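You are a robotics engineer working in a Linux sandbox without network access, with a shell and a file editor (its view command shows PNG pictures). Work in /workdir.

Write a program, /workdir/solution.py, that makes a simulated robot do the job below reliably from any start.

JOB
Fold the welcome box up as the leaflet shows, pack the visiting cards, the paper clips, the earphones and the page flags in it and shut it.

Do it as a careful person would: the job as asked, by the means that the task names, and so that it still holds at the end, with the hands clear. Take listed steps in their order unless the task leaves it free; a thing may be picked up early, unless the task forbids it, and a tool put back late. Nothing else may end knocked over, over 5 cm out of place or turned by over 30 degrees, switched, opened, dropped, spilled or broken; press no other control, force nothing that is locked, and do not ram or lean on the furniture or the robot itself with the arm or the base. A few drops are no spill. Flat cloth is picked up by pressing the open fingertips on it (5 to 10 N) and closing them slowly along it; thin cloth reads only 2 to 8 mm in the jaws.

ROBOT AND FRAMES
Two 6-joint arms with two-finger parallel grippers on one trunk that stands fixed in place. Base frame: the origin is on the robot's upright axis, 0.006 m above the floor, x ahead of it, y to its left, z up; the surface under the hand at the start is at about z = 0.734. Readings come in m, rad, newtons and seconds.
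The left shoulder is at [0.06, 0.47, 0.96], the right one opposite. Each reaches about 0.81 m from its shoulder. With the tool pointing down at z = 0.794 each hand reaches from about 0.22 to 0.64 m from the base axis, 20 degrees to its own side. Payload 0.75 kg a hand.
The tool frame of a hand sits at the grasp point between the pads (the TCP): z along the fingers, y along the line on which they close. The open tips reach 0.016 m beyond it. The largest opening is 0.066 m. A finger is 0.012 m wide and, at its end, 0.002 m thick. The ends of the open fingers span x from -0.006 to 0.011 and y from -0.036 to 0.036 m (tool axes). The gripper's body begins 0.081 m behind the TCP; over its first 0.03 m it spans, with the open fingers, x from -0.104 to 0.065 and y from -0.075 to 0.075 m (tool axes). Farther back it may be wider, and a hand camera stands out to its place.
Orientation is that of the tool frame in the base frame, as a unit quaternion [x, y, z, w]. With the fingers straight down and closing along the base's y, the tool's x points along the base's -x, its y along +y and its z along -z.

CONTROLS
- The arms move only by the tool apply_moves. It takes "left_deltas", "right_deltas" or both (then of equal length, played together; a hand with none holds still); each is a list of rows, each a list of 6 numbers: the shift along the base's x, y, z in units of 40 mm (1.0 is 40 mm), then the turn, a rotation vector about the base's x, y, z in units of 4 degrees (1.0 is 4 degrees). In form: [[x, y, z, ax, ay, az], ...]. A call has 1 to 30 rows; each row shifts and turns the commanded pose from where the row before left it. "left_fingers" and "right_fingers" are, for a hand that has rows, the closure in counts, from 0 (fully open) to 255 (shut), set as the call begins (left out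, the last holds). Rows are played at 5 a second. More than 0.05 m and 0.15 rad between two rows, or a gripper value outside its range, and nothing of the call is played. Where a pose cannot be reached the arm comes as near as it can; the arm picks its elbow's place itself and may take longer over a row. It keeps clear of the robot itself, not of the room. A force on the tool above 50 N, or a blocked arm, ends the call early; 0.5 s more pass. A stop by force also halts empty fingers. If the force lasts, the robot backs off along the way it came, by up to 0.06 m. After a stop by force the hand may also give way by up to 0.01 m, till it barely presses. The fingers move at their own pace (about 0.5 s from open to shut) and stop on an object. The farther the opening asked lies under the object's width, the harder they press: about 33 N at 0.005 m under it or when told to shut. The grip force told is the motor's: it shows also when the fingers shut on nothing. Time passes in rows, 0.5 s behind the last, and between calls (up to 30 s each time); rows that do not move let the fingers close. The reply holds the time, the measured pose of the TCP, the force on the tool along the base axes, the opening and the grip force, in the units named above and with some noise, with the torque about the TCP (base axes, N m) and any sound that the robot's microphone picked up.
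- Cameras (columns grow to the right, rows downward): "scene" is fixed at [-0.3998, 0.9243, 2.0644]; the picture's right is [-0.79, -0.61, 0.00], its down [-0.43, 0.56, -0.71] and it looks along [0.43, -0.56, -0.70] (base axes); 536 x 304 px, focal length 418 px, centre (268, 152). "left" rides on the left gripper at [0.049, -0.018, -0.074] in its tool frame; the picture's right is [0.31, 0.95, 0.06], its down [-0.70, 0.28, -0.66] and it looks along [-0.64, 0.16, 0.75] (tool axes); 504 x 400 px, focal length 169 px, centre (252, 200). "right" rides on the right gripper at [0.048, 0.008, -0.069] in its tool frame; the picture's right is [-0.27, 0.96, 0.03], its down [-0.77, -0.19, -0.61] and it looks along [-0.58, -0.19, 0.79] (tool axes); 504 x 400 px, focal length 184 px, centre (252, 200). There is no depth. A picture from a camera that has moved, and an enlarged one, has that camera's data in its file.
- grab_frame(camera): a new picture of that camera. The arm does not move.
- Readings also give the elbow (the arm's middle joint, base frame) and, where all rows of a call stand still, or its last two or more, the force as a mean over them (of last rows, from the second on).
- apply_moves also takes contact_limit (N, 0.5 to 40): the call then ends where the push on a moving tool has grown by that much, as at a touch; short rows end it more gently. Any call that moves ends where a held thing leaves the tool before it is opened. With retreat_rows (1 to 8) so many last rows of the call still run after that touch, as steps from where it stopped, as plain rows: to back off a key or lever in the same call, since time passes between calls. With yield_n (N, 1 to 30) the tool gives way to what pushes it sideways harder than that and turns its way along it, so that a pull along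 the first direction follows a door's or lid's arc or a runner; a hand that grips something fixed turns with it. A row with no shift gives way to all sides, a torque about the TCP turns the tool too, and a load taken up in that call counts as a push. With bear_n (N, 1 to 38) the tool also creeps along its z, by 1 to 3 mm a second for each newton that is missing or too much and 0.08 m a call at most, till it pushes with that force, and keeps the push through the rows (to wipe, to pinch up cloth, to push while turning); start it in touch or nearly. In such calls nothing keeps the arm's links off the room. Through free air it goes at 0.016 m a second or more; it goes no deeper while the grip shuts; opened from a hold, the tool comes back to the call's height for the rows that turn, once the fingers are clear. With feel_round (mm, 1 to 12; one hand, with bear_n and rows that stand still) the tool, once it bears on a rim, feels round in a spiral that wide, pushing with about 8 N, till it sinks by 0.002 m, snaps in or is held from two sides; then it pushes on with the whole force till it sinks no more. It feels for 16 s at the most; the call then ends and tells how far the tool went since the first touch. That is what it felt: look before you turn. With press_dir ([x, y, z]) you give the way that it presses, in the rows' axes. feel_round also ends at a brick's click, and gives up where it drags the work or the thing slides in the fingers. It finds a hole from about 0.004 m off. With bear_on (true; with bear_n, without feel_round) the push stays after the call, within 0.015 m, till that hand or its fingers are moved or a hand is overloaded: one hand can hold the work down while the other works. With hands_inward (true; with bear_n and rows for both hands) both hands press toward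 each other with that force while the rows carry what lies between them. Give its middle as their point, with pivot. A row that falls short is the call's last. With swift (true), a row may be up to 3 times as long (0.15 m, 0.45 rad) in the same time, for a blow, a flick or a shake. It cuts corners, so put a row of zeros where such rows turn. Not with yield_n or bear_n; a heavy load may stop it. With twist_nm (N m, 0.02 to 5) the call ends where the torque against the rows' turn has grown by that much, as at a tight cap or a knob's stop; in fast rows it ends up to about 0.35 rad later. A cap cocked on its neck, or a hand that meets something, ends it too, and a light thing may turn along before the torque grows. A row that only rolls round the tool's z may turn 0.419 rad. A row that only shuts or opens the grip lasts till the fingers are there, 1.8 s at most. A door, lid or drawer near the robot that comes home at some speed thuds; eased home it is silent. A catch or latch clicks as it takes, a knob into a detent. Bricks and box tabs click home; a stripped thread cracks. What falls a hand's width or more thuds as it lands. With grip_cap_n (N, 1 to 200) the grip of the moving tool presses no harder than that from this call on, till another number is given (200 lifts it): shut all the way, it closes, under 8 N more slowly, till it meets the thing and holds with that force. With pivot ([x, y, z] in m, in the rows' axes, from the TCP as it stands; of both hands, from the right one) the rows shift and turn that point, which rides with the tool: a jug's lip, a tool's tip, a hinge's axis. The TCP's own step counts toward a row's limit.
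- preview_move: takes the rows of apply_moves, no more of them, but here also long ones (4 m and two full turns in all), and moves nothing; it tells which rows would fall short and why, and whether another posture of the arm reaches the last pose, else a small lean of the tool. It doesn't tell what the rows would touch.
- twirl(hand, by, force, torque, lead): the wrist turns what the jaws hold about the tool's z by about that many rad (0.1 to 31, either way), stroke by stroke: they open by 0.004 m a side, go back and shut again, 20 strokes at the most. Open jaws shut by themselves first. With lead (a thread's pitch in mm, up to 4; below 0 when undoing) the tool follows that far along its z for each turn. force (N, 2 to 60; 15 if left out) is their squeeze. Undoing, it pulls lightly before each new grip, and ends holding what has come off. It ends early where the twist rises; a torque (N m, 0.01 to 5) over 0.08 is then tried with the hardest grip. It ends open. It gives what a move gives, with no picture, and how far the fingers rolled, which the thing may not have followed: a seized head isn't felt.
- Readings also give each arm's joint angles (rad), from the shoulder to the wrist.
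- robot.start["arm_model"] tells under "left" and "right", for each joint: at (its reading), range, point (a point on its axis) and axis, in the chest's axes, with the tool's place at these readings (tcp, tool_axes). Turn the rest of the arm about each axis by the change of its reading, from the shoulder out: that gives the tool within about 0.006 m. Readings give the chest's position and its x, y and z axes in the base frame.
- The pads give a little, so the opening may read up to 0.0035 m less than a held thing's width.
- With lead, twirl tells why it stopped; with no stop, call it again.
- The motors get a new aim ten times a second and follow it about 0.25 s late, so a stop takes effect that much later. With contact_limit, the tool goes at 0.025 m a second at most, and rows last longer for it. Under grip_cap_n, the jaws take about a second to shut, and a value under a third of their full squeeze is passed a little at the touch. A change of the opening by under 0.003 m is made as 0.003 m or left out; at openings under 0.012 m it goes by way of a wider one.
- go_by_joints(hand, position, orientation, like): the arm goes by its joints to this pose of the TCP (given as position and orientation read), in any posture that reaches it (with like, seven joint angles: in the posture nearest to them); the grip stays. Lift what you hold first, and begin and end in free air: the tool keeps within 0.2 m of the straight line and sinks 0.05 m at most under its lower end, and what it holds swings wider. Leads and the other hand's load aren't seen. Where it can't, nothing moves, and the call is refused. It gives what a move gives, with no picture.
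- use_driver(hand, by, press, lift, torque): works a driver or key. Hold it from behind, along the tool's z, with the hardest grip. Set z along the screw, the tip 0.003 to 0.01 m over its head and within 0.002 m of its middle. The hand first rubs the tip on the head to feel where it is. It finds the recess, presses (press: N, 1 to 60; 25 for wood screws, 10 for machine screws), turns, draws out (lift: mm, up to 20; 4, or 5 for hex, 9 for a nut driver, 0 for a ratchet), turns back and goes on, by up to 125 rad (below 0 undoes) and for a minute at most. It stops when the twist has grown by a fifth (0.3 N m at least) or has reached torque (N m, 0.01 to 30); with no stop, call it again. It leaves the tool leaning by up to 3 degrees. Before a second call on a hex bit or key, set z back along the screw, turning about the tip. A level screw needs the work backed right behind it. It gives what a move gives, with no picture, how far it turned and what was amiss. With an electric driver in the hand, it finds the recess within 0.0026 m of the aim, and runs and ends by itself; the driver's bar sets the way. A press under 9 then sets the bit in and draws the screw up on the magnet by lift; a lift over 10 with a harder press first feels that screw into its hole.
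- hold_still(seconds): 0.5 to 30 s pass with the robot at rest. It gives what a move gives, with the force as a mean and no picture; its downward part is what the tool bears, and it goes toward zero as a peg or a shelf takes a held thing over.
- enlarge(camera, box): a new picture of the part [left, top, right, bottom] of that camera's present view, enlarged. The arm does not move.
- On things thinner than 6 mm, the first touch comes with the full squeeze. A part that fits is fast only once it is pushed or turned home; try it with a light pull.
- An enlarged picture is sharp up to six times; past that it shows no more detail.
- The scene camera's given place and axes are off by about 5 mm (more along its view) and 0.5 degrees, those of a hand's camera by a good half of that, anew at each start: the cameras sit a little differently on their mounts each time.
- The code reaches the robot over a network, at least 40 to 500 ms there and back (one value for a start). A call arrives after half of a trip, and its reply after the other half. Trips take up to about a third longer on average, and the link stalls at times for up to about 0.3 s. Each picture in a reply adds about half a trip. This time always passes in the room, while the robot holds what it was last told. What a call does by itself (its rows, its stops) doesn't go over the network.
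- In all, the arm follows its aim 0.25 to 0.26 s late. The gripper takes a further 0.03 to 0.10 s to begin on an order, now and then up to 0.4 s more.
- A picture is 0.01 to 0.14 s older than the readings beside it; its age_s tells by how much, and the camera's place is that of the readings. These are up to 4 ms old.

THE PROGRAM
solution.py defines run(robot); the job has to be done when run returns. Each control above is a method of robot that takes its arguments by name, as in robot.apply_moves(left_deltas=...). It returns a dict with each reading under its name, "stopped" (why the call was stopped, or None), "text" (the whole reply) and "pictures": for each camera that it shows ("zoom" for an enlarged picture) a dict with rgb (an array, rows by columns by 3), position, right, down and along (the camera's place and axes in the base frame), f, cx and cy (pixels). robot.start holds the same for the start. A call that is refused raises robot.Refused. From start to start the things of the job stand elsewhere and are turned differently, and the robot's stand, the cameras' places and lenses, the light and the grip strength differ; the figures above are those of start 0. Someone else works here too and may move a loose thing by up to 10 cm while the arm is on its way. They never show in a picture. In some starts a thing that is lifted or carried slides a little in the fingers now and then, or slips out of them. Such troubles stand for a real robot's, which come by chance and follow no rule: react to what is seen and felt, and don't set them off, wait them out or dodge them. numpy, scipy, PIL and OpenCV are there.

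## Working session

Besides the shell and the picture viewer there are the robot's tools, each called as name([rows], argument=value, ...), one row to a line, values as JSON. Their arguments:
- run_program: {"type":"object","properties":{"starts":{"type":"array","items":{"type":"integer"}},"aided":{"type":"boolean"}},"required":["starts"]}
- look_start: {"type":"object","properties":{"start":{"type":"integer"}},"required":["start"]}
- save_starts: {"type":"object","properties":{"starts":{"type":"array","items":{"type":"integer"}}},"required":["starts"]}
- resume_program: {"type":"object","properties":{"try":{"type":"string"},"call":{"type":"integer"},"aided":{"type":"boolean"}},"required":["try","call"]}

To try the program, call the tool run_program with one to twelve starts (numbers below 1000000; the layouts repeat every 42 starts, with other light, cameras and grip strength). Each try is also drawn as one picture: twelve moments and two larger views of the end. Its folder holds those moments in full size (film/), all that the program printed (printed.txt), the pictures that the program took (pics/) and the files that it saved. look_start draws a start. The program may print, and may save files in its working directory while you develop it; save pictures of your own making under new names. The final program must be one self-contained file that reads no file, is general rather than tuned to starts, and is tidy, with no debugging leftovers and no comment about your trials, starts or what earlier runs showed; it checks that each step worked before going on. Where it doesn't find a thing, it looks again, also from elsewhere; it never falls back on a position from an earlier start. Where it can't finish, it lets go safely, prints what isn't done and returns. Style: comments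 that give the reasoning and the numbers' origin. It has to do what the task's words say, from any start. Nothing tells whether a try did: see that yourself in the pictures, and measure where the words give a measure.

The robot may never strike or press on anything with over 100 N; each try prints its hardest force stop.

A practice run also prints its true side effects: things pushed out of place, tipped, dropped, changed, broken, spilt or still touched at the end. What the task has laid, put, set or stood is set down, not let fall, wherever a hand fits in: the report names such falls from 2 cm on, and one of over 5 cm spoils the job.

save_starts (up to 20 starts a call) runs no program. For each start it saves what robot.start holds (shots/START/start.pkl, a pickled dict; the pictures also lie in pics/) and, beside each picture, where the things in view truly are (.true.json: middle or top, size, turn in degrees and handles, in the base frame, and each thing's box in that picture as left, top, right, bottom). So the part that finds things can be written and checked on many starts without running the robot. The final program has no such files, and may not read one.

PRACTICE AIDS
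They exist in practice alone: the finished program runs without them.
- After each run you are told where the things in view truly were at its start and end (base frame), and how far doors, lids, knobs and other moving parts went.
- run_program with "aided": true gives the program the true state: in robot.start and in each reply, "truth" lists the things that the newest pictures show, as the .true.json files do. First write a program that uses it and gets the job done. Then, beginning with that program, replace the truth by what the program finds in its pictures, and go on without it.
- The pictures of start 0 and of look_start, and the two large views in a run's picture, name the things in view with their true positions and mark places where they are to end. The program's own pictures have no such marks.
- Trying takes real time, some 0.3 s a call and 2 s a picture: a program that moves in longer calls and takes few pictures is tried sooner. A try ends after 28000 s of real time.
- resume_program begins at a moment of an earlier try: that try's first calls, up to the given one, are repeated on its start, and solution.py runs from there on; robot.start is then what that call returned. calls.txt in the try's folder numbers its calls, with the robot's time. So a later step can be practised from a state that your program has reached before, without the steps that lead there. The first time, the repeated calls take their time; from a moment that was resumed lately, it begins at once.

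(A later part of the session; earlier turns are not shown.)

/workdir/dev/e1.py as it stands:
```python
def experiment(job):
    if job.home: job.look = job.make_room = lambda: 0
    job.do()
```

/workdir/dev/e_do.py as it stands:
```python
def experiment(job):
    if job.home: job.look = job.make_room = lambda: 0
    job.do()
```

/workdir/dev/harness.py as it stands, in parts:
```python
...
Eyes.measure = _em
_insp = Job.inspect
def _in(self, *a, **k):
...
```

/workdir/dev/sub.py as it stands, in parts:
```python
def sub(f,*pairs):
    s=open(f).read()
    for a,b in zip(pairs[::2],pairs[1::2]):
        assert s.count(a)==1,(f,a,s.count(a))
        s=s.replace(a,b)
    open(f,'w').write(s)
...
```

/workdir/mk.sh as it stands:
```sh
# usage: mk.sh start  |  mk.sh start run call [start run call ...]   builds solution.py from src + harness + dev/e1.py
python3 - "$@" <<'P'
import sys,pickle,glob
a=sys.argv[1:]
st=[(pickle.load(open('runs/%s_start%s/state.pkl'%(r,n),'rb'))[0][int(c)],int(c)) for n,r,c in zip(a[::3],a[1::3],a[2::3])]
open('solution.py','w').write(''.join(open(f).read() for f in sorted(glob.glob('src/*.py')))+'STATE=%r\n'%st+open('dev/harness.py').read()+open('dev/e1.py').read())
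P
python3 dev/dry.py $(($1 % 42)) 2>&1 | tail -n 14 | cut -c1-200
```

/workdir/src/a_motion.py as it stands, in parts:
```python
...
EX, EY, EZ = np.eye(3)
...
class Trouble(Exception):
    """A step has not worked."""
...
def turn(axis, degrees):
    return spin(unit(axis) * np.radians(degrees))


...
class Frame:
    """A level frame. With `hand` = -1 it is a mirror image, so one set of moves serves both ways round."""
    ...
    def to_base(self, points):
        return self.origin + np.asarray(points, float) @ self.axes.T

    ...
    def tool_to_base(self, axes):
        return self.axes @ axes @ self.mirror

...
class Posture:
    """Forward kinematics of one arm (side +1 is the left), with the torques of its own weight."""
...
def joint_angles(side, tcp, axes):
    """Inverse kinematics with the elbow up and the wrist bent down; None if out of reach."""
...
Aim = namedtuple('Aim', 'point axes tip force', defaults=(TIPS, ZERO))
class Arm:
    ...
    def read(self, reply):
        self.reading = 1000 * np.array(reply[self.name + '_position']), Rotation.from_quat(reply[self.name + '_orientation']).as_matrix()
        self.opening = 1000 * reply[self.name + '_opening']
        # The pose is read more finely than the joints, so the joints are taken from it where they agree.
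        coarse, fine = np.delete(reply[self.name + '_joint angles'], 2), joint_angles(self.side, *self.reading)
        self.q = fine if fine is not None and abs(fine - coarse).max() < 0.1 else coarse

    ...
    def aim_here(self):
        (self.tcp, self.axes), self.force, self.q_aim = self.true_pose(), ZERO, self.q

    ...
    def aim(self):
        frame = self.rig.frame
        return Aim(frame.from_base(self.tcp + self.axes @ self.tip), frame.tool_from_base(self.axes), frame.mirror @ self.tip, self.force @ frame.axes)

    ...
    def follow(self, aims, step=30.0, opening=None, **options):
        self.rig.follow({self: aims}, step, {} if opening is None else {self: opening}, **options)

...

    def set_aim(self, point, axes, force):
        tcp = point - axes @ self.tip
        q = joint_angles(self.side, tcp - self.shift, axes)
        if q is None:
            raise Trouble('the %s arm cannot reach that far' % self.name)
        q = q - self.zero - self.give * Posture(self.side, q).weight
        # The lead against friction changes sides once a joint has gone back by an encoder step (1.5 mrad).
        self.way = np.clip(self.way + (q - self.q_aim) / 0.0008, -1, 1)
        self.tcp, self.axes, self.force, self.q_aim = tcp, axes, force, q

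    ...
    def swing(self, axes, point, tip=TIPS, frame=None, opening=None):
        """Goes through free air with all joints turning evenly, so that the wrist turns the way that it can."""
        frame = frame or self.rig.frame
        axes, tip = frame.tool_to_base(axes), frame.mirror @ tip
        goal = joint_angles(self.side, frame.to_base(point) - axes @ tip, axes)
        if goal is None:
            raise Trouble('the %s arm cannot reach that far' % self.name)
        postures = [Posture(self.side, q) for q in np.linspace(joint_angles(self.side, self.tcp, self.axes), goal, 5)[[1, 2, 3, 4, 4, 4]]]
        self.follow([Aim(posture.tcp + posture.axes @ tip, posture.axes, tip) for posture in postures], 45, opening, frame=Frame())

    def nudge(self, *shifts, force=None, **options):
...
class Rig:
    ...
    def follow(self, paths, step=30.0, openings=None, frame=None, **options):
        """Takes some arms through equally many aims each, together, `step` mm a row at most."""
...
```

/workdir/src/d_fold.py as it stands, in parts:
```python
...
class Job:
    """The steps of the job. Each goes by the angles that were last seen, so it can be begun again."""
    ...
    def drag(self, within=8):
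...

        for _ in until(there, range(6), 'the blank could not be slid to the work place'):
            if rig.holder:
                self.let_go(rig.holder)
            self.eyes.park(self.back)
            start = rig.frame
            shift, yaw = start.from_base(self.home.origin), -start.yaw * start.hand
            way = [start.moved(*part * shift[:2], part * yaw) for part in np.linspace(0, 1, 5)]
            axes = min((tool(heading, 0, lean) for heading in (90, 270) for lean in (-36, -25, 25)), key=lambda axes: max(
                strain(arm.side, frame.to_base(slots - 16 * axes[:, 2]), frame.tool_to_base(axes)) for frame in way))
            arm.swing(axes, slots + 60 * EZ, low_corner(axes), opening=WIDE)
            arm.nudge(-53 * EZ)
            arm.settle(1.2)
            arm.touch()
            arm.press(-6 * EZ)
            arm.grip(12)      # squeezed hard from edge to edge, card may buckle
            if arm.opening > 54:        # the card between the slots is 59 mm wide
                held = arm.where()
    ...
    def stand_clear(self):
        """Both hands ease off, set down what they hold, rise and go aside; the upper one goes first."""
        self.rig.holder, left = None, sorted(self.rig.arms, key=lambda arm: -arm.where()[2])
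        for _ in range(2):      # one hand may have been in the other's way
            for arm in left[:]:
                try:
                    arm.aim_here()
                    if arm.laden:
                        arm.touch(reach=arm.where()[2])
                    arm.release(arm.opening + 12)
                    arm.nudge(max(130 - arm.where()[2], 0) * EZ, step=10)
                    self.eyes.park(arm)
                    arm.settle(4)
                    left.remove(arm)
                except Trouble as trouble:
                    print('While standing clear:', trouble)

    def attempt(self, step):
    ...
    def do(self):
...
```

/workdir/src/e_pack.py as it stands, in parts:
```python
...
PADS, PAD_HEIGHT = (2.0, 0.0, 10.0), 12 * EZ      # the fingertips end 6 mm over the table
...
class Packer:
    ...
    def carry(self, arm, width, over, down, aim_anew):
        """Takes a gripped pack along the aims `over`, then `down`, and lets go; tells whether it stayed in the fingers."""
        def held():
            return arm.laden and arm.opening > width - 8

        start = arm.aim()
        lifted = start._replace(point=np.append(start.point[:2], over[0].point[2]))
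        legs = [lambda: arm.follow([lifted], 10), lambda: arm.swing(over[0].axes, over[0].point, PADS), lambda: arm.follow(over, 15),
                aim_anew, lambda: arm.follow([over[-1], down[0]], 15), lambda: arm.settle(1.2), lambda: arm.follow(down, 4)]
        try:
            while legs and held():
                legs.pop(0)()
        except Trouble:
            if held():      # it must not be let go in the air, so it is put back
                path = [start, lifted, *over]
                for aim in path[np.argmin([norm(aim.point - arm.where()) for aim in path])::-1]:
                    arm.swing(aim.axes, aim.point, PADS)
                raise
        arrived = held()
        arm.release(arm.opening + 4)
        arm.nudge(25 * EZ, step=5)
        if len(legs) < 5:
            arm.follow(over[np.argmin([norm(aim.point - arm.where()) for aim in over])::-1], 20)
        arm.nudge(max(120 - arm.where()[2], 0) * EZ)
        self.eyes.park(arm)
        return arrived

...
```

```bash
cd /workdir && grep -h "UNREACH" runs/077_start*/log.txt | cut -c1-130 | awk '{print $3}' | sort | uniq -c; grep "UNREACH move" runs/077_start1[89]/log.txt | cut -c1-150; cat dev/sub.py; cat dev/dry.py
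cp -r src src_old77
cat > /tmp/ed.py <<'EOF'
exec(open('dev/sub.py').read())
sub('src/a_motion.py', '''    def set_aim(self, point, axes, force):
        tcp = point - axes @ self.tip
        q = joint_angles(self.side, tcp - self.shift, axes)
        if q is None:
            raise Trouble('the %s arm cannot reach that far' % self.name)
        q = q - self.zero''', '''    def solve(self, tcp, axes):
        """The true joint angles for a true pose. If there are none, the move that was being planned is given up."""
        q = joint_angles(self.side, tcp - self.shift, axes)
        if q is None:
            self.aim_here()
            raise Trouble('the %s arm cannot reach that far' % self.name)
        return q

    def strain(self, aim, frame=None):
        frame = frame or self.rig.frame
        axes = frame.tool_to_base(aim.axes)
        return strain(self.side, frame.to_base(aim.point) - axes @ frame.mirror @ aim.tip, axes)

    def set_aim(self, point, axes, force):
        tcp = point - axes @ self.tip
        q = self.solve(tcp, axes)
        q = q - self.zero''',
'''        goal = joint_angles(self.side, frame.to_base(point) - axes @ tip, axes)
        if goal is None:
            raise Trouble('the %s arm cannot reach that far' % self.name)
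        postures = [Posture(self.side, q) for q in np.linspace(joint_angles(self.side, self.tcp, self.axes), goal, 5)[[1, 2, 3, 4, 4, 4]]]
        self.follow([Aim(posture.tcp + posture.axes @ tip, posture.axes, tip) for posture in postures], 45, opening, frame=Frame())
''', '''        start, goal = self.solve(self.tcp, self.axes), self.solve(frame.to_base(point) - axes @ tip, axes)
        # The goal is given three times, so that the arm has caught up with it when the call ends.
        postures = [Posture(self.side, start + part * (goal - start)) for part in (0.25, 0.5, 0.75, 1, 1, 1)]
        self.follow([Aim(posture.tcp + posture.axes @ tip, posture.axes, tip) for posture in postures], 45, opening, frame=Frame(self.shift))
''')
sub('src/e_pack.py', '''        start = arm.aim()
        lifted = start._replace(point=np.append(start.point[:2], over[0].point[2]))
        legs = [lambda: arm.follow([lifted], 10), lambda''', '''        start = arm.aim()
        # Far out, the arm gets as high as the lid only if the hand leans toward the robot on the way up.
        for lean in (0, 10, 20, 30):
            up = [start._replace(point=start.point + 40 * EZ), Aim(np.append(start.point[:2], over[0].point[2]), turn(EY, -lean) @ start.axes, PADS)]
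            if arm.strain(up[1]) < arm.strain(start) + 0.3:
                break
        legs = [lambda: arm.follow(up, 10), lambda''',
'path = [start, lifted, *over]', 'path = [start, *up, *over]')
sub('src/d_fold.py', '''            except Trouble as trouble:
                print('Trouble:', trouble)
''', '''            except Exception as trouble:        # whatever has gone wrong, the hands must not be left pressing
                print('Trouble:', trouble)
''', '''key=lambda axes: max(
                strain(arm.side, frame.to_base(slots - 16 * axes[:, 2]), frame.tool_to_base(axes)) for frame in way))''', '''
                       key=lambda axes: max(arm.strain(Aim(slots, axes), frame) for frame in way))''')
s=open('src/d_fold.py').read().replace('(-36, -25, 25)), \n','(-36, -25, 25)),\n'); open('src/d_fold.py','w').write(s)
sub('dev/harness.py', '''_insp = Job.inspect''', '''_clear = Job.stand_clear
def _sc(self):
    import traceback
    s = self.rig.robot
    if sys.exc_info()[0]:
        s.f.write('%d TROUBLE %r\\n' % (s.n, sys.exc_info()[1]))
        if sys.exc_info()[0] is not Trouble: traceback.print_exc(file=sys.stdout if s.dry else s.f)
    _clear(self)
Job.stand_clear = _sc
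_insp = Job.inspect''')
open('dev/e1.py','w').write('''def experiment(job):
    if job.home: Job.look = Job.make_room = lambda self: 0
    job.do()
''')
EOF
python3 /tmp/ed.py; cp dev/e1.py dev/e_do.py; cat src/b_vision.py
```

```text
      6 move.carry
runs/077_start18/log.txt:710 UNREACH move.carry left [197. 208. 182.] [0.57, 1.07, 0.29, -0.33, 1.68, -1.83]
runs/077_start18/log.txt:744 UNREACH move.carry left [198. 207. 172.] [0.57, 1.06, 0.34, -0.32, 1.64, -1.81]
runs/077_start18/log.txt:776 UNREACH move.carry left [199. 208. 172.] [0.57, 1.08, 0.3, -0.33, 1.67, -1.81]
runs/077_start19/log.txt:825 UNREACH move.carry left [202. 201. 199.] [0.45, 1.01, 0.3, 0.05, 1.61, -0.56]
runs/077_start19/log.txt:859 UNREACH move.carry left [200. 197. 209.] [0.46, 0.98, 0.33, 0.05, 1.61, 2.59]
def sub(f,*pairs):
    s=open(f).read()
    for a,b in zip(pairs[::2],pairs[1::2]):
        assert s.count(a)==1,(f,a,s.count(a))
        s=s.replace(a,b)
    open(f,'w').write(s)
def between(f,a,b,new):
    s=open(f).read();i=s.index(a);j=s.index(b,i+1) if b else len(s)
    open(f,'w').write(s[:i]+new+s[j:])
import sys,pickle,importlib.util,numpy as np,io,contextlib
sys.path.insert(0,'dev')
n=int(sys.argv[1])
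class Dry:
    Refused=KeyError
    def __init__(s):
        s.start=pickle.load(open(f'shots/{n}/start.pkl','rb'));s.r=dict(s.start);s.r['text']='heard: click, click';s.r['stopped']=None
    def apply_moves(s,**k): return s.r
    def hold_still(s,**k): return s.r
    def grab_frame(s,**k): return dict(pictures=s.r['pictures'])
    def enlarge(s,**k): return dict(pictures={'zoom':s.r['pictures']['scene']})
b=io.StringIO(); sys.path.insert(0,'.'); import solution
try:
    with contextlib.redirect_stdout(b): solution.run(Dry())
finally: print('\n'.join(l for l in b.getvalue().split('\n') if 'UNREACH' in l or 'WARN' in l)[:1800] or 'dry ok')


# ======================================================================== the blank
# The box's frame: origin on the table under the middle of the base, +y toward the lid, +x away from the robot.

CARD = 3.0      # thickness
# A panel of the flat blank hangs on `parent` by a crease that lies `crease` mm out along `out`.
# The outlines are measured from pictures of the blank, rectified to the table.
Panel = namedtuple('Panel', 'parent out crease outline')


def both_halves(*half):
    return [*half, *[(-x, y) for x, y in half[::-1]]]


def blank():
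    panels = {
        'base': Panel(None, -EY, -81.5, both_halves((86.5, -81.6), (86.5, 81.5))),
        'front wall': Panel('base', -EY, 81.6, both_halves((88.5, -130.9), (88.5, -81.6))),
        'wall top': Panel('front wall', -EY, 130.9, both_halves((84.0, -137.4), (84.0, -130.9))),
        'inner wall': Panel('wall top', -EY, 137.4, both_halves((81.0, -184.3), (84.0, -137.4))),
        'back wall': Panel('base', EY, 81.5, both_halves((86.7, 81.5), (86.7, 130.6))),
        'lid': Panel('back wall', EY, 130.6, both_halves((82.8, 130.6), (82.8, 283.5))),
        'flap': Panel('lid', EY, 283.5, both_halves((77.0, 283.5), (65.2, 325.5)))}
    paired = {
        'side': Panel('base', EX, 86.5, [(86.5, -79), (135.8, -79), (135.8, 79), (86.5, 79)]),
        'front ear': Panel('side', -EY, 78.0, [(90.2, -78), (90.2, -138), (123.5, -138), (133.8, -118), (133.8, -78)]),
        'back ear': Panel('side', EY, 78.0, [(90.2, 78), (90.2, 134.7), (123.5, 134.7), (133.8, 114.7), (133.8, 78)]),
        'tab': Panel('inner wall', -EY, 184.3, [(30, -184.3), (32, -187.3), (62.5, -187.3), (65.5, -184.3)]),
        'wing': Panel('lid', EX, 82.0, [(82, 137.5), (90, 139), (98, 144.7), (107.3, 154.6), (115.2, 166.5),
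                                        (123.3, 183), (123.3, 262), (82, 278.4)])}
    for name, (parent, out, crease, outline) in paired.items():
        for side in (1, -1):      # far and near
            panels[name, side] = Panel((parent, side) if parent in paired else parent, out * [side, 1, 1], crease,
                                       [(side * x, y) for x, y in outline])
    return {name: panel._replace(outline=np.pad(panel.outline, ((0, 0), (0, 1)))) for name, panel in panels.items()}


def rim_of(outline, step=5.0):
    """Points along a convex outline, and the way out of it at each."""
    points, normals = [], []
    for a, b in zip(outline, np.roll(outline, -1, axis=0)):
        count, normal = int(norm(b - a) / step), unit(np.cross(b - a, EZ))
        points += [a + (b - a) * (i + 0.5) / count for i in range(count)]
        normals += [normal * np.sign(normal @ (a - outline.mean(0)))] * count
    return np.array(points), np.array(normals)


def face_of(outline, step=15.0):
    """A grid of points inside an outline."""
    grid = [(x, y, 0.0) for x in np.arange(-135 + step / 2, 135, step) for y in np.arange(-178, 325, step)]
    return np.reshape([p for p in grid if cv2.pointPolygonTest(np.float32(outline[:, :2]), p[:2], False) > 0], (-1, 3))


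BLANK = blank()
RIMS = {name: rim_of(panel.outline) for name, panel in BLANK.items()}
FACES = {name: face_of(panel.outline) for name, panel in BLANK.items()}


def folded(angles, points):
    """Where each panel's points get to when the creases are bent by `angles`; z counts from the card's middle."""
    poses = {None: (np.eye(3), CARD / 2 * EZ)}
    for name, panel in BLANK.items():
        axes, origin = poses[panel.parent]
        if angles.get(name):
            bend, pivot = turn(np.cross(panel.out, EZ), angles[name]), panel.crease * panel.out
            axes, origin = axes @ bend, origin + axes @ (pivot - bend @ pivot)
        poses[name] = axes, origin
    return np.concatenate([own @ poses[name][0].T + poses[name][1] for name, own in points.items()], axis=-2)


# ======================================================================== seeing

def white_of(picture):
    """A camera's colour cast: the table and the walls are nearly grey, and they are the palest things in view."""
    colours = picture['rgb'].reshape(-1, 3) + 3.0
    white = np.median(colours[colours.min(1) >= np.percentile(colours.min(1), 75)], axis=0)
    return white / white[1]


class View:
    """A picture, freed of its colour cast, and the true place of its camera."""

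    def __init__(self, picture, white, arm=None):
        self.colour = cv2.GaussianBlur(np.float32((picture['rgb'] + 3.0) / white), (0, 0), 0.7)
        self.colour /= np.percentile(self.colour[..., 0], 85)       # the table, or the card, comes to about 1
        self.focal, self.centre = picture['f'], np.array([picture['cx'], picture['cy']]) - 0.5
        (self.place, self.axes), self.arm = camera_pose(picture), arm
        if arm:
            axes = self.axes @ arm.mount[1].T
            self.q = joint_angles(arm.side, self.place - axes @ arm.mount[0], axes)
            self.correct()

    def correct(self):
        (tcp, axes), mount, seat = self.arm.true_pose(self.q), self.arm.mount, self.arm.seat
        self.place, self.axes = tcp + axes @ (mount[0] + seat[:3]), axes @ spin(seat[3:]) @ mount[1]

    def depth(self, points):
        return (points - self.place) @ self.axes[:, 2]

    def pixels(self, points):
        seen = (points - self.place) @ self.axes
        return self.centre + self.focal * seen[..., :2] / np.maximum(seen[..., 2:], 1.0)

    def card(self):
        """+1 where the picture shows brown card, -1 where it shows something else, 0 where it is dark (an arm)."""
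        red, green, blue = np.log(cv2.GaussianBlur(self.colour, (0, 0), 1.0)).transpose(2, 0, 1)
        # Against the table, the card has 9 to 21 % more red than green and 16 to 46 % more green than blue.
        brown = (red - blue > 0.17) & (red - green > 0.03) & (red - green < 0.4)
        return np.float32(np.where(brown, 1.0 * (red > -1.0), -1.0 * (red > -0.75)))

    def cuts(self):
        """From 0 to 1, how much each pixel looks like a cut edge of the card, with its dark and light flutes."""
        contrast = cv2.morphologyEx(np.log(self.colour[..., 2]), cv2.MORPH_GRADIENT, np.ones((3, 3)))
        # The black arms also make sharp edges; unlike the flutes, they are dark over more than a few pixels.
        arms = cv2.dilate(cv2.erode(np.uint8(self.colour[..., 0] < 0.3), np.ones((4, 4))), np.ones((11, 11)))
        return np.float32((contrast / 0.35).clip(0, 1) * (cv2.dilate(self.card(), np.ones((5, 5))) > 0) * (arms == 0))

    def table(self):
        """1 where the picture shows bare table: grey, light and even."""
        colour = np.log(cv2.GaussianBlur(self.colour, (0, 0), 1.5))
        steps = cv2.morphologyEx(colour[..., 1], cv2.MORPH_GRADIENT, np.ones((5, 5)))
        return np.float32((np.ptp(colour, axis=2) < 0.15) & (colour[..., 1] > -0.75) & (steps < 0.08))


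def sample(image, pixels):
    """The image at a 2-D array of pixels; 0 outside it."""
    return cv2.remap(image, np.float32(np.clip(pixels, -9, 9999)), None, cv2.INTER_LINEAR)


def search(score, middle, span, count=4000):
    """The best place within middle +- span, by ever finer random trials round the best so far."""
    rng, span = np.random.default_rng(0), np.array(span, float)
    trials = middle + span * rng.uniform(-1, 1, (count, len(span)))
    jitter = span / count ** (1 / np.count_nonzero(span))
    for kept in (40, 20, 10):
        best = trials[np.argsort(-score(trials))[:kept]]
        trials = np.vstack([best, best.repeat(1000 // kept, axis=0) + jitter * rng.normal(size=(1000, len(span)))])
        trials, jitter = np.clip(trials, middle - span, middle + span), jitter / 2
    scores = score(trials)
    return trials[scores.argmax()], scores.max()


def placed(points, poses):
    """Points (or one set for each pose) laid at each of some level poses (x, y, yaw)."""
    x, y, yaw = poses.T[:3, :, None]
    u, v, z = np.moveaxis(points, -1, 0)
    return np.stack(np.broadcast_arrays(x + cos(yaw) * u - sin(yaw) * v, y + sin(yaw) * u + cos(yaw) * v, z), axis=-1)


def locate_box(views, frame, angles, span, count=4000):
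    """Roughly, the frame in which the box covers most card and least else, and the net share that is card."""
    points, masks = folded(angles, FACES), [view.card() for view in views]

    def score(poses):
        laid = frame.to_base(placed(points, poses))
        return sum(sample(mask, view.pixels(laid)).mean(1) for view, mask in zip(views, masks)) / len(views)

    pose, share = search(score, ZERO, span, count)
    return frame.moved(*pose), share


def silhouette(view, rim):
    """1 where the box should be in a picture; `rim` begins with its rim points on both faces of the card."""
    covered = np.zeros(view.colour.shape[:2], np.float32)
    for own in np.split(rim[:2], np.cumsum([len(points) for points, _ in RIMS.values()])[:-1], axis=1):
        in_front = own[view.depth(own) > 30]
        if len(in_front):
            cv2.fillConvexPoly(covered, cv2.convexHull(np.int32(np.round(view.pixels(in_front)))), 1.0)
    return covered


def card_edges(view, rim, reach):
    """Looks across the box's expected silhouette for the step from card to table.

    `rim` holds each rim point on the card's upper and lower face, a little along the edge and a little inward.
    Gives which points were found, on which face, where in the picture, and the picture's way across the edge.
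    """
    upper, lower, ahead, inward = view.pixels(rim)
    along = (ahead - upper) / np.maximum(norm(ahead - upper, axis=1), 1e-9)[:, None]
    across = along[:, ::-1] * [1, -1]
    across *= np.sign(((upper - inward) * across).sum(1))[:, None]
    face = (((lower - upper) * across).sum(1) > 0).astype(int)
    expected, in_front = np.where(face[:, None], lower, upper), view.depth(rim[0]) > 30
    free = np.flatnonzero(in_front & (sample(silhouette(view, rim), (expected + 2.5 * across)[None])[0] < 0.5))
    # Profiles in half pixels, with 3 pixels more at each end to judge the colours on both sides.
    # A dark background is an arm more often than the floor, so it is trusted only once the fit is close.
    darkest, reach = 0.33 * (reach > 4), np.clip(reach * view.focal / view.depth(rim[0, free]), 2, 40)[:, None]
    offsets = np.arange(-43, 43.1, 0.5)
    profile = sum(sample(view.colour, (expected + k * along)[free, None] + offsets[:, None] * across[free, None]) for k in (-1, 0, 1)) / 3
    brown, light = np.log((profile[..., 0] + 0.01) / (profile[..., 2] + 0.01)), ndimage.minimum_filter1d(profile[..., 0], 13)
    slope = ndimage.gaussian_filter1d(profile[..., 2] - profile[..., 0], 1.5, order=1)
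    inside, outside = np.roll(brown, 6, axis=1), np.roll(brown, -6, axis=1)
    fitting = (inside - outside > 0.15) & (inside > 0.17) & (inside < 1.0) & (outside < 0.2) & (light > darkest) & (abs(offsets) <= reach)
    merit = slope * fitting * np.exp(-0.5 * (offsets / reach) ** 2)
    rows = np.flatnonzero(merit.max(1) > 0.004)
    peak, found = merit[rows].argmax(1), free[rows]
    before, top, after = (slope[rows, peak + k] for k in (-1, 0, 1))
    offset = offsets[peak] + 0.5 * np.clip((before - after) / (2 * (before - 2 * top + after) - 1e-9), -1, 1)
    return found, face[found], expected[found] + offset[:, None] * across[found], across[found]


# The rim points as card_edges() wants them.
RIM_MARKS = {name: np.array([points + CARD / 2 * EZ, points - CARD / 2 * EZ, points + CARD / 2 * EZ + np.cross(EZ, normals),
                             points + CARD / 2 * EZ - normals]) for name, (points, normals) in RIMS.items()}
Fit = namedtuple('Fit', 'shift swing angles covariance points share')


def fit_box(views, frame, angles, spread, loose=(), reaches=(12, 8, 5, 3, 2)):
    """Fits the box's silhouette to some pictures: its shift and turn (rad) in `frame`, and the `loose` creases.

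    `spread` is how far each of these may be expected to be off.
    """
    spread = np.array(spread, float)

    def bent(x):
        return {**angles, **{name: angles.get(name, 0) + more for name, more in zip(loose, x[6:])}}

    def rim(x):
        return frame.to_base(folded(bent(x), RIM_MARKS) @ spin(x[3:6]).T + x[:3])

    def misses(x):
        """How far each edge point that was found lies from the silhouette, in mm."""
        marks = rim(x)
        return np.concatenate([((view.pixels(marks[face, found]) - seen) * across).sum(1) * view.depth(marks[0, found]) / view.focal
                               for view, (found, face, seen, across) in zip(views, edges)])

    x = np.zeros(len(spread))
    for reach in reaches:
        edges = [card_edges(view, rim(x), reach) for view in views]
        slopes = np.transpose([(misses(x + step) - misses(x)) / step.sum() for step in np.diag(spread / 1000)])
        for _ in range(3):      # Gauss-Newton steps in which far-off points count for little
            miss = misses(x)
            weighted = slopes.T / ((reach / 4) ** 2 + miss ** 2)
            covariance = np.linalg.inv(weighted @ slopes + np.diag(spread ** -2))
            x = x - covariance @ (weighted @ miss + x / spread ** 2)
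    near = abs(misses(x)) < 1.5
    return Fit(x[:3], x[3:6], bent(x), covariance, near.sum(), near.sum() / max(len(near), 1))


def scan_creases(views, frame, angles, names):
    """Three distinct bends of one crease, or of two in a row, at which the cut edges of what hangs on them are seen best."""
    hanging, steps = [names[0]], np.arange(-8.0, 116.0, 2 * len(names))
    for other, panel in BLANK.items():
        if panel.parent in hanging:
            hanging.append(other)
    free = {name: RIMS[name][0][RIMS[name][1] @ BLANK[name].out > -0.9] for name in hanging}
    trials = np.array(list(product(steps, repeat=len(names))))
    edges = np.array([folded({**angles, **dict(zip(names, trial))}, free) for trial in trials])
    scores = sum((sample(view.cuts(), view.pixels(frame.to_base(edges))) ** 2).mean(1) for view in views) * (edges[..., 2].min(1) > -2)
    for _ in range(3):
        best = trials[scores.argmax()]
        scores = scores - (abs(trials - best).max(1) < 15)
        yield dict(zip(names, best))


def card_covered(views, frame, angles):
    """How many more pixels of card than of other things the box's silhouette covers."""
    rim = frame.to_base(folded(angles, RIM_MARKS))
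    return sum((view.card() * silhouette(view, rim)).sum() for view in views)


# The four packs' sizes along and across the jaws, and their heights; each is up to 9 % larger or smaller.
PACKS = {'visiting cards': (92.0, 56.5, 20.0), 'page flags': (45.0, 55.0, 18.0),
         'earphones': (69.5, 49.5, 22.5), 'paper clips': (62.5, 42.0, 20.5)}
# A pack as it is seen: `frame` lies under its middle.
Pack = namedtuple('Pack', 'name frame size score')
CONVINCING = 0.58       # a pack in plain view scores 0.7 or more, and anything else 0.55 at most


def print_pattern(name, x, y):
    """The two lines of print on a pack's top, blurred; x and y count from its middle, in parts of its size.

    Their places and weights are measured from pictures of the packs, rectified to their tops.
    """
    u, v = (y, x) if name == 'page flags' else (x, y)
    half, weight = {'visiting cards': (0.32, 0.75), 'page flags': (0.36, 0.7), 'earphones': (0.36, 0.5), 'paper clips': (0.35, 0.6)}[name]
    lines = (0.2, 0.42, 1.0), (-0.205, half, weight)
    pattern = sum(weight * np.exp(-0.5 * ((v - middle) / 0.07) ** 2) * ((half - abs(u)) / 0.1 + 0.5).clip(0, 1) for middle, half, weight in lines)
    return np.float32((pattern - pattern.mean()) / pattern.std())


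def pack_looks(view, name, distance):
    """Three images: where a pack's colour is, one that steps down by 1 at its rim, and one in which its print stands out."""
    red, green, blue = colour = np.log(view.colour).transpose(2, 0, 1)
    darkest, lightest, white, scale = colour.min(0), colour.max(0), name == 'visiting cards', view.focal / distance
    likeness = {'visiting cards': np.minimum(darkest + 1.0, 0.3 + darkest - lightest) / 0.1, 'page flags': (green - red) / 0.4,
                'earphones': np.minimum((-0.45 - lightest) / 0.5, (0.5 + darkest - lightest) / 0.15),
                'paper clips': (red - green - 0.25) / 0.5}[name].clip(0, 1)
    # A line of print is under 14 mm high, and blurred by 2 mm its letters run together.
    line = np.ones([int(7 * scale) * 2 + 3] * 2)
    ink = cv2.GaussianBlur(cv2.morphologyEx(-darkest if white else darkest / 2, cv2.MORPH_TOPHAT, line), (0, 0), 2 * scale)
    # In shadow the white pack is as grey as the table, and only some 10 % lighter than its own sides.
    return likeness, darkest / 0.1 if white else likeness, ink


def print_match(covariance, variance, colour):
    """The correlation with the print, allowing for a grain of 1.5 %, as far as it lies on the right colour."""
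    return covariance / np.sqrt(abs(variance) + 0.015 ** 2) * (colour / 0.65).clip(0, 1)


def scan_for_print(looks, name, frame, span):
    """Tries every place within +- `span` of `frame` in steps of 2 mm and 12 degrees; gives the best."""
    size, best = np.array(PACKS[name]), []
    pattern = print_pattern(name, *np.meshgrid(*[np.arange(-int(0.23 * side), int(0.23 * side) + 1) * 2 / side for side in size[:2]]))
    window = pattern.shape[::-1]
    for yaw in range(-84, 96, 12):
        x, y = (np.arange(-half, half, 2.0) for half in abs(turn(EZ, yaw)[:2, :2]) @ span + size[:2] / 2)
        points, scores = placed(np.dstack(np.meshgrid(x, y, size[2])), np.array([(0, 0, yaw)])), 0
        for view, colour, _, ink in looks:
            pixels = view.pixels(frame.to_base(points))
            colour, ink = sample(colour, pixels), sample(ink, pixels)
            covariance = np.maximum(*[cv2.filter2D(ink, -1, either / pattern.size) for either in (pattern, pattern[::-1, ::-1])])
            scores = scores + print_match(covariance, cv2.blur(ink ** 2, window) - cv2.blur(ink, window) ** 2, cv2.blur(colour, window))
        scores = np.where((abs(points[..., :2]) <= span).all(2), scores, -9)
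        best.append((scores.max(), *points.reshape(-1, 3)[scores.argmax(), :2], yaw))
    return frame.moved(*max(best)[1:])


def find_pack(views, name, frame, span):
    """The likeliest place of a pack near `frame`: it has its print on top, and its colour ends at all four sides.

    Blocks of the same colours lie about, but they are smaller and carry no print.
    """
    size, looks = np.array(PACKS[name]), [(view, *pack_looks(view, name, view.place[2] - frame.origin[2])) for view in views]
    frame, out = scan_for_print(looks, name, frame, span), np.repeat([EX, EY, -EX, -EY], 6, axis=0)
    rim = (out + np.tile(np.linspace(-0.8, 0.8, 6), 4)[:, None] * np.cross(EZ, out)) / 2
    top = np.array([(x, y, 1.0) for x in np.linspace(-0.46, 0.46, 16) for y in np.linspace(-0.42, 0.42, 14)])
    pattern = print_pattern(name, top[:, 0], top[:, 1])

    def evidence(poses, view, colour, steps, ink):
        def at(image, points):
            return sample(image, view.pixels(frame.to_base(placed(points, poses))))

        sizes = size * np.insert(poses[:, None, 3:], 2, 1, axis=2)
        foot, ink = placed(rim * sizes, poses), at(ink, top * sizes)
        # Where the camera sees a side face, the colour ends at the foot; white sides are as grey as the table.
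        facing = ((frame.from_base(view.place) - foot) * (placed(rim * sizes + out, poses) - foot)).sum(2, keepdims=True) > 0
        edge = rim * sizes + size[2] * EZ * ((name == 'visiting cards') | ~facing)
        # The offset of 99 makes a step that reaches outside the picture count as none.
        ends = np.mean([(at(steps + 99, edge - margin * out) - at(steps - 99, edge + margin * out) - 198).clip(0, 1) for margin in (1, 3)], axis=(0, 2))
        covariance = np.maximum(ink @ pattern, ink @ pattern[::-1]) / len(top)
        return print_match(covariance, ink.var(1), at(colour, top[::5] * sizes).mean(1)) * (0.5 + 0.5 * ends)

    def score(poses):
        return np.mean([evidence(poses, *look) for look in looks], axis=0)

    # The scan may have taken a side face for one of the lines, which puts it up to 26 mm off.
    rough, _ = search(score, [0, 0, 0, 1, 1], (26, 26, 8, 0, 0), 1500)
    best, merit = search(score, rough, (3, 3, 4, 0.12, 0.12), 500)
    return Pack(name, frame.moved(*best[:3]), size * [*best[3:], 1], merit)
```

```bash
cd /workdir && grep -h "STOP" runs/07[2-7]_start*/log.txt | sed 's/^[0-9]* \([a-z_.]*\) .*STOP \(.\{0,50\}\).*/\1 \2/; s/row [0-9]*//' | sort | uniq -c; grep -h "Trouble\|While" runs/077*/printed.txt | sort | uniq -c; sh mk.sh 11 077 640; sh mk.sh 3; df -h . | tail -1; du -sh runs
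```

```text
      1 attempt.drag stopped in  (right hand): the held thing lef
      3 attempt.drag stopped in  (right hand): the held thing left
      1 attempt.stand_clear stopped in  (right hand): the arm was blocked
      2 fold_sides.pry stopped in  (left hand): the arm was blocked 
      1 fold_sides.pry stopped in  (right hand): the force on the to
      1 lock_front_wall.pinch_walls stopped in  (left hand): the held thing left 
      4 lock_front_wall.pinch_walls stopped in  (right hand): the held thing left
      5 lock_front_wall.roll_inner_wall stopped in  (left hand): the held thing left 
     10 lock_front_wall.roll_inner_wall stopped in  (right hand): the held thing left
      1 move.carry stopped in  (right hand): the held thing left
      1 pinch_walls.tilt stopped in  (right hand): the held thing left
      4 Trouble: the left arm cannot reach that far
WARN 106 fold_sides.fold hands 8 table 15 platform 95 [-64, 55, 32] [0, -52, 3]
WARN 106 fold_sides.fold hands 8 table 15 platform 95 [-64, 55, 32] [0, -52, 3]
/dev/vda        252G  4.2G   77G   6% /
2.6G	runsTraceback (most recent call last):
  File "<stdin>", line 3, in <module>
KeyError: 640
```

```bash
cd /workdir && grep "STOP" runs/07[2-7]_start*/log.txt | grep "carry\|drag\|pry" | cut -c1-220; for f in $(grep -l "move.carry.*STOP" runs/07[2-7]_start*/log.txt); do grep -B6 -A8 "move.carry.*STOP" $f | cut -c1-170; done
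```

```text
runs/072_start16/log.txt:622 move.carry R 60,-372,63.8 e2,-1,-48 F0,0,-1   STOP stopped in row 6 (right hand): the held thing left the tool; the comma
runs/072_start4/log.txt:213 fold_sides.pry L 118,63,1.2 e-16,8,1 f-22,0,-2 F4,-6,-2 LS33 box-12,0,6  STOP stopped in row 6 (left hand): the arm was blocked (hand on something o
runs/072_start4/log.txt:300 fold_sides.pry L 45,45,4.1 e-65,-16,-30 F4,-5,-2  box-28,-10,12  STOP stopped in row 7 (right hand): the force on the tool passed its limit 
runs/072_start4/log.txt:396 fold_sides.pry L 124,60,1.4 e-10,5,1 f-22,0,-2 F0,0,-0 LS32 box-10,2,5  STOP stopped in row 6 (left hand): the arm was blocked (hand on something o
runs/073_start8/log.txt:352 attempt.drag R 1,-67,6.6 e-3,-71,1 F-4,0,0  box1,1,0  STOP stopped in row 4 (right hand): the held thing left the tool; the comma
runs/074_start1/log.txt:151 attempt.drag R -9,-28,5.8 e21,-116,1 F1,0,-2  box-3,36,-1  STOP stopped in row 13 (right hand): the held thing left the tool; the comm
runs/075_start11/log.txt:73 attempt.drag R -4,-70,8.1 e56,-49,2 F-1,-1,-0  box-3,-6,-1  STOP stopped in row 4 (right hand): the held thing left the tool; the comma
runs/077_start15/log.txt:114 attempt.drag R 10,-73,6.7 e-35,-23,1 F0,0,-0  box-2,-4,0  STOP stopped in row 5 (right hand): the held thing left the tool; the comma
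617 PACK hones 2/20 0.56 err 6,-3,0 size -1,7
617 PACK hones 1/4 0.57 err 6,-3,0 size -1,7
618 take.grasp R 58,-372,41.2 e0,-1,1 F-1,-1,-3 w61.6  
619 grasp.settle R 59,-372,40.8 e0,-1,1 F-1,0,-1  
620 take.grasp R 58,-372,11.8 e0,0,-0 F1,-2,-2  
621 take.grasp R 58,-373,11.4 e0,-2,-1 F-2,0,-5 w45.6  
622 move.carry R 60,-372,63.8 e2,-1,-48 F0,0,-1   STOP stopped in row 6 (right hand): the held thing left the tool; the comma
623 move.carry R 58,-373,111.1 e-1,-2,-1 F1,-1,4  
624 move.carry R 59,-372,113.4 e1,-1,1 F-3,-1,2 w49.2  
625 move.carry R 59,-373,117.3 e0,-1,-1 F0,0,4  
626 park.visit R 20,-401,218.9 e0,-1,-1 F-1,0,3 w66.0  
627 move.take R 59,-372,162.1 e1,0,0 F5,3,0 w66.0  
628 take.view grab_frame right
629 move.take R 58,-372,101.5 e0,0,-0 F-1,0,-2 w66.0  
630 take.view grab_frame right
```

```bash
cd /workdir && sh mk.sh 11
```

```text
WARN 106 fold_sides.fold hands 8 table 15 platform 95 [-64, 55, 32] [0, -52, 3]
```

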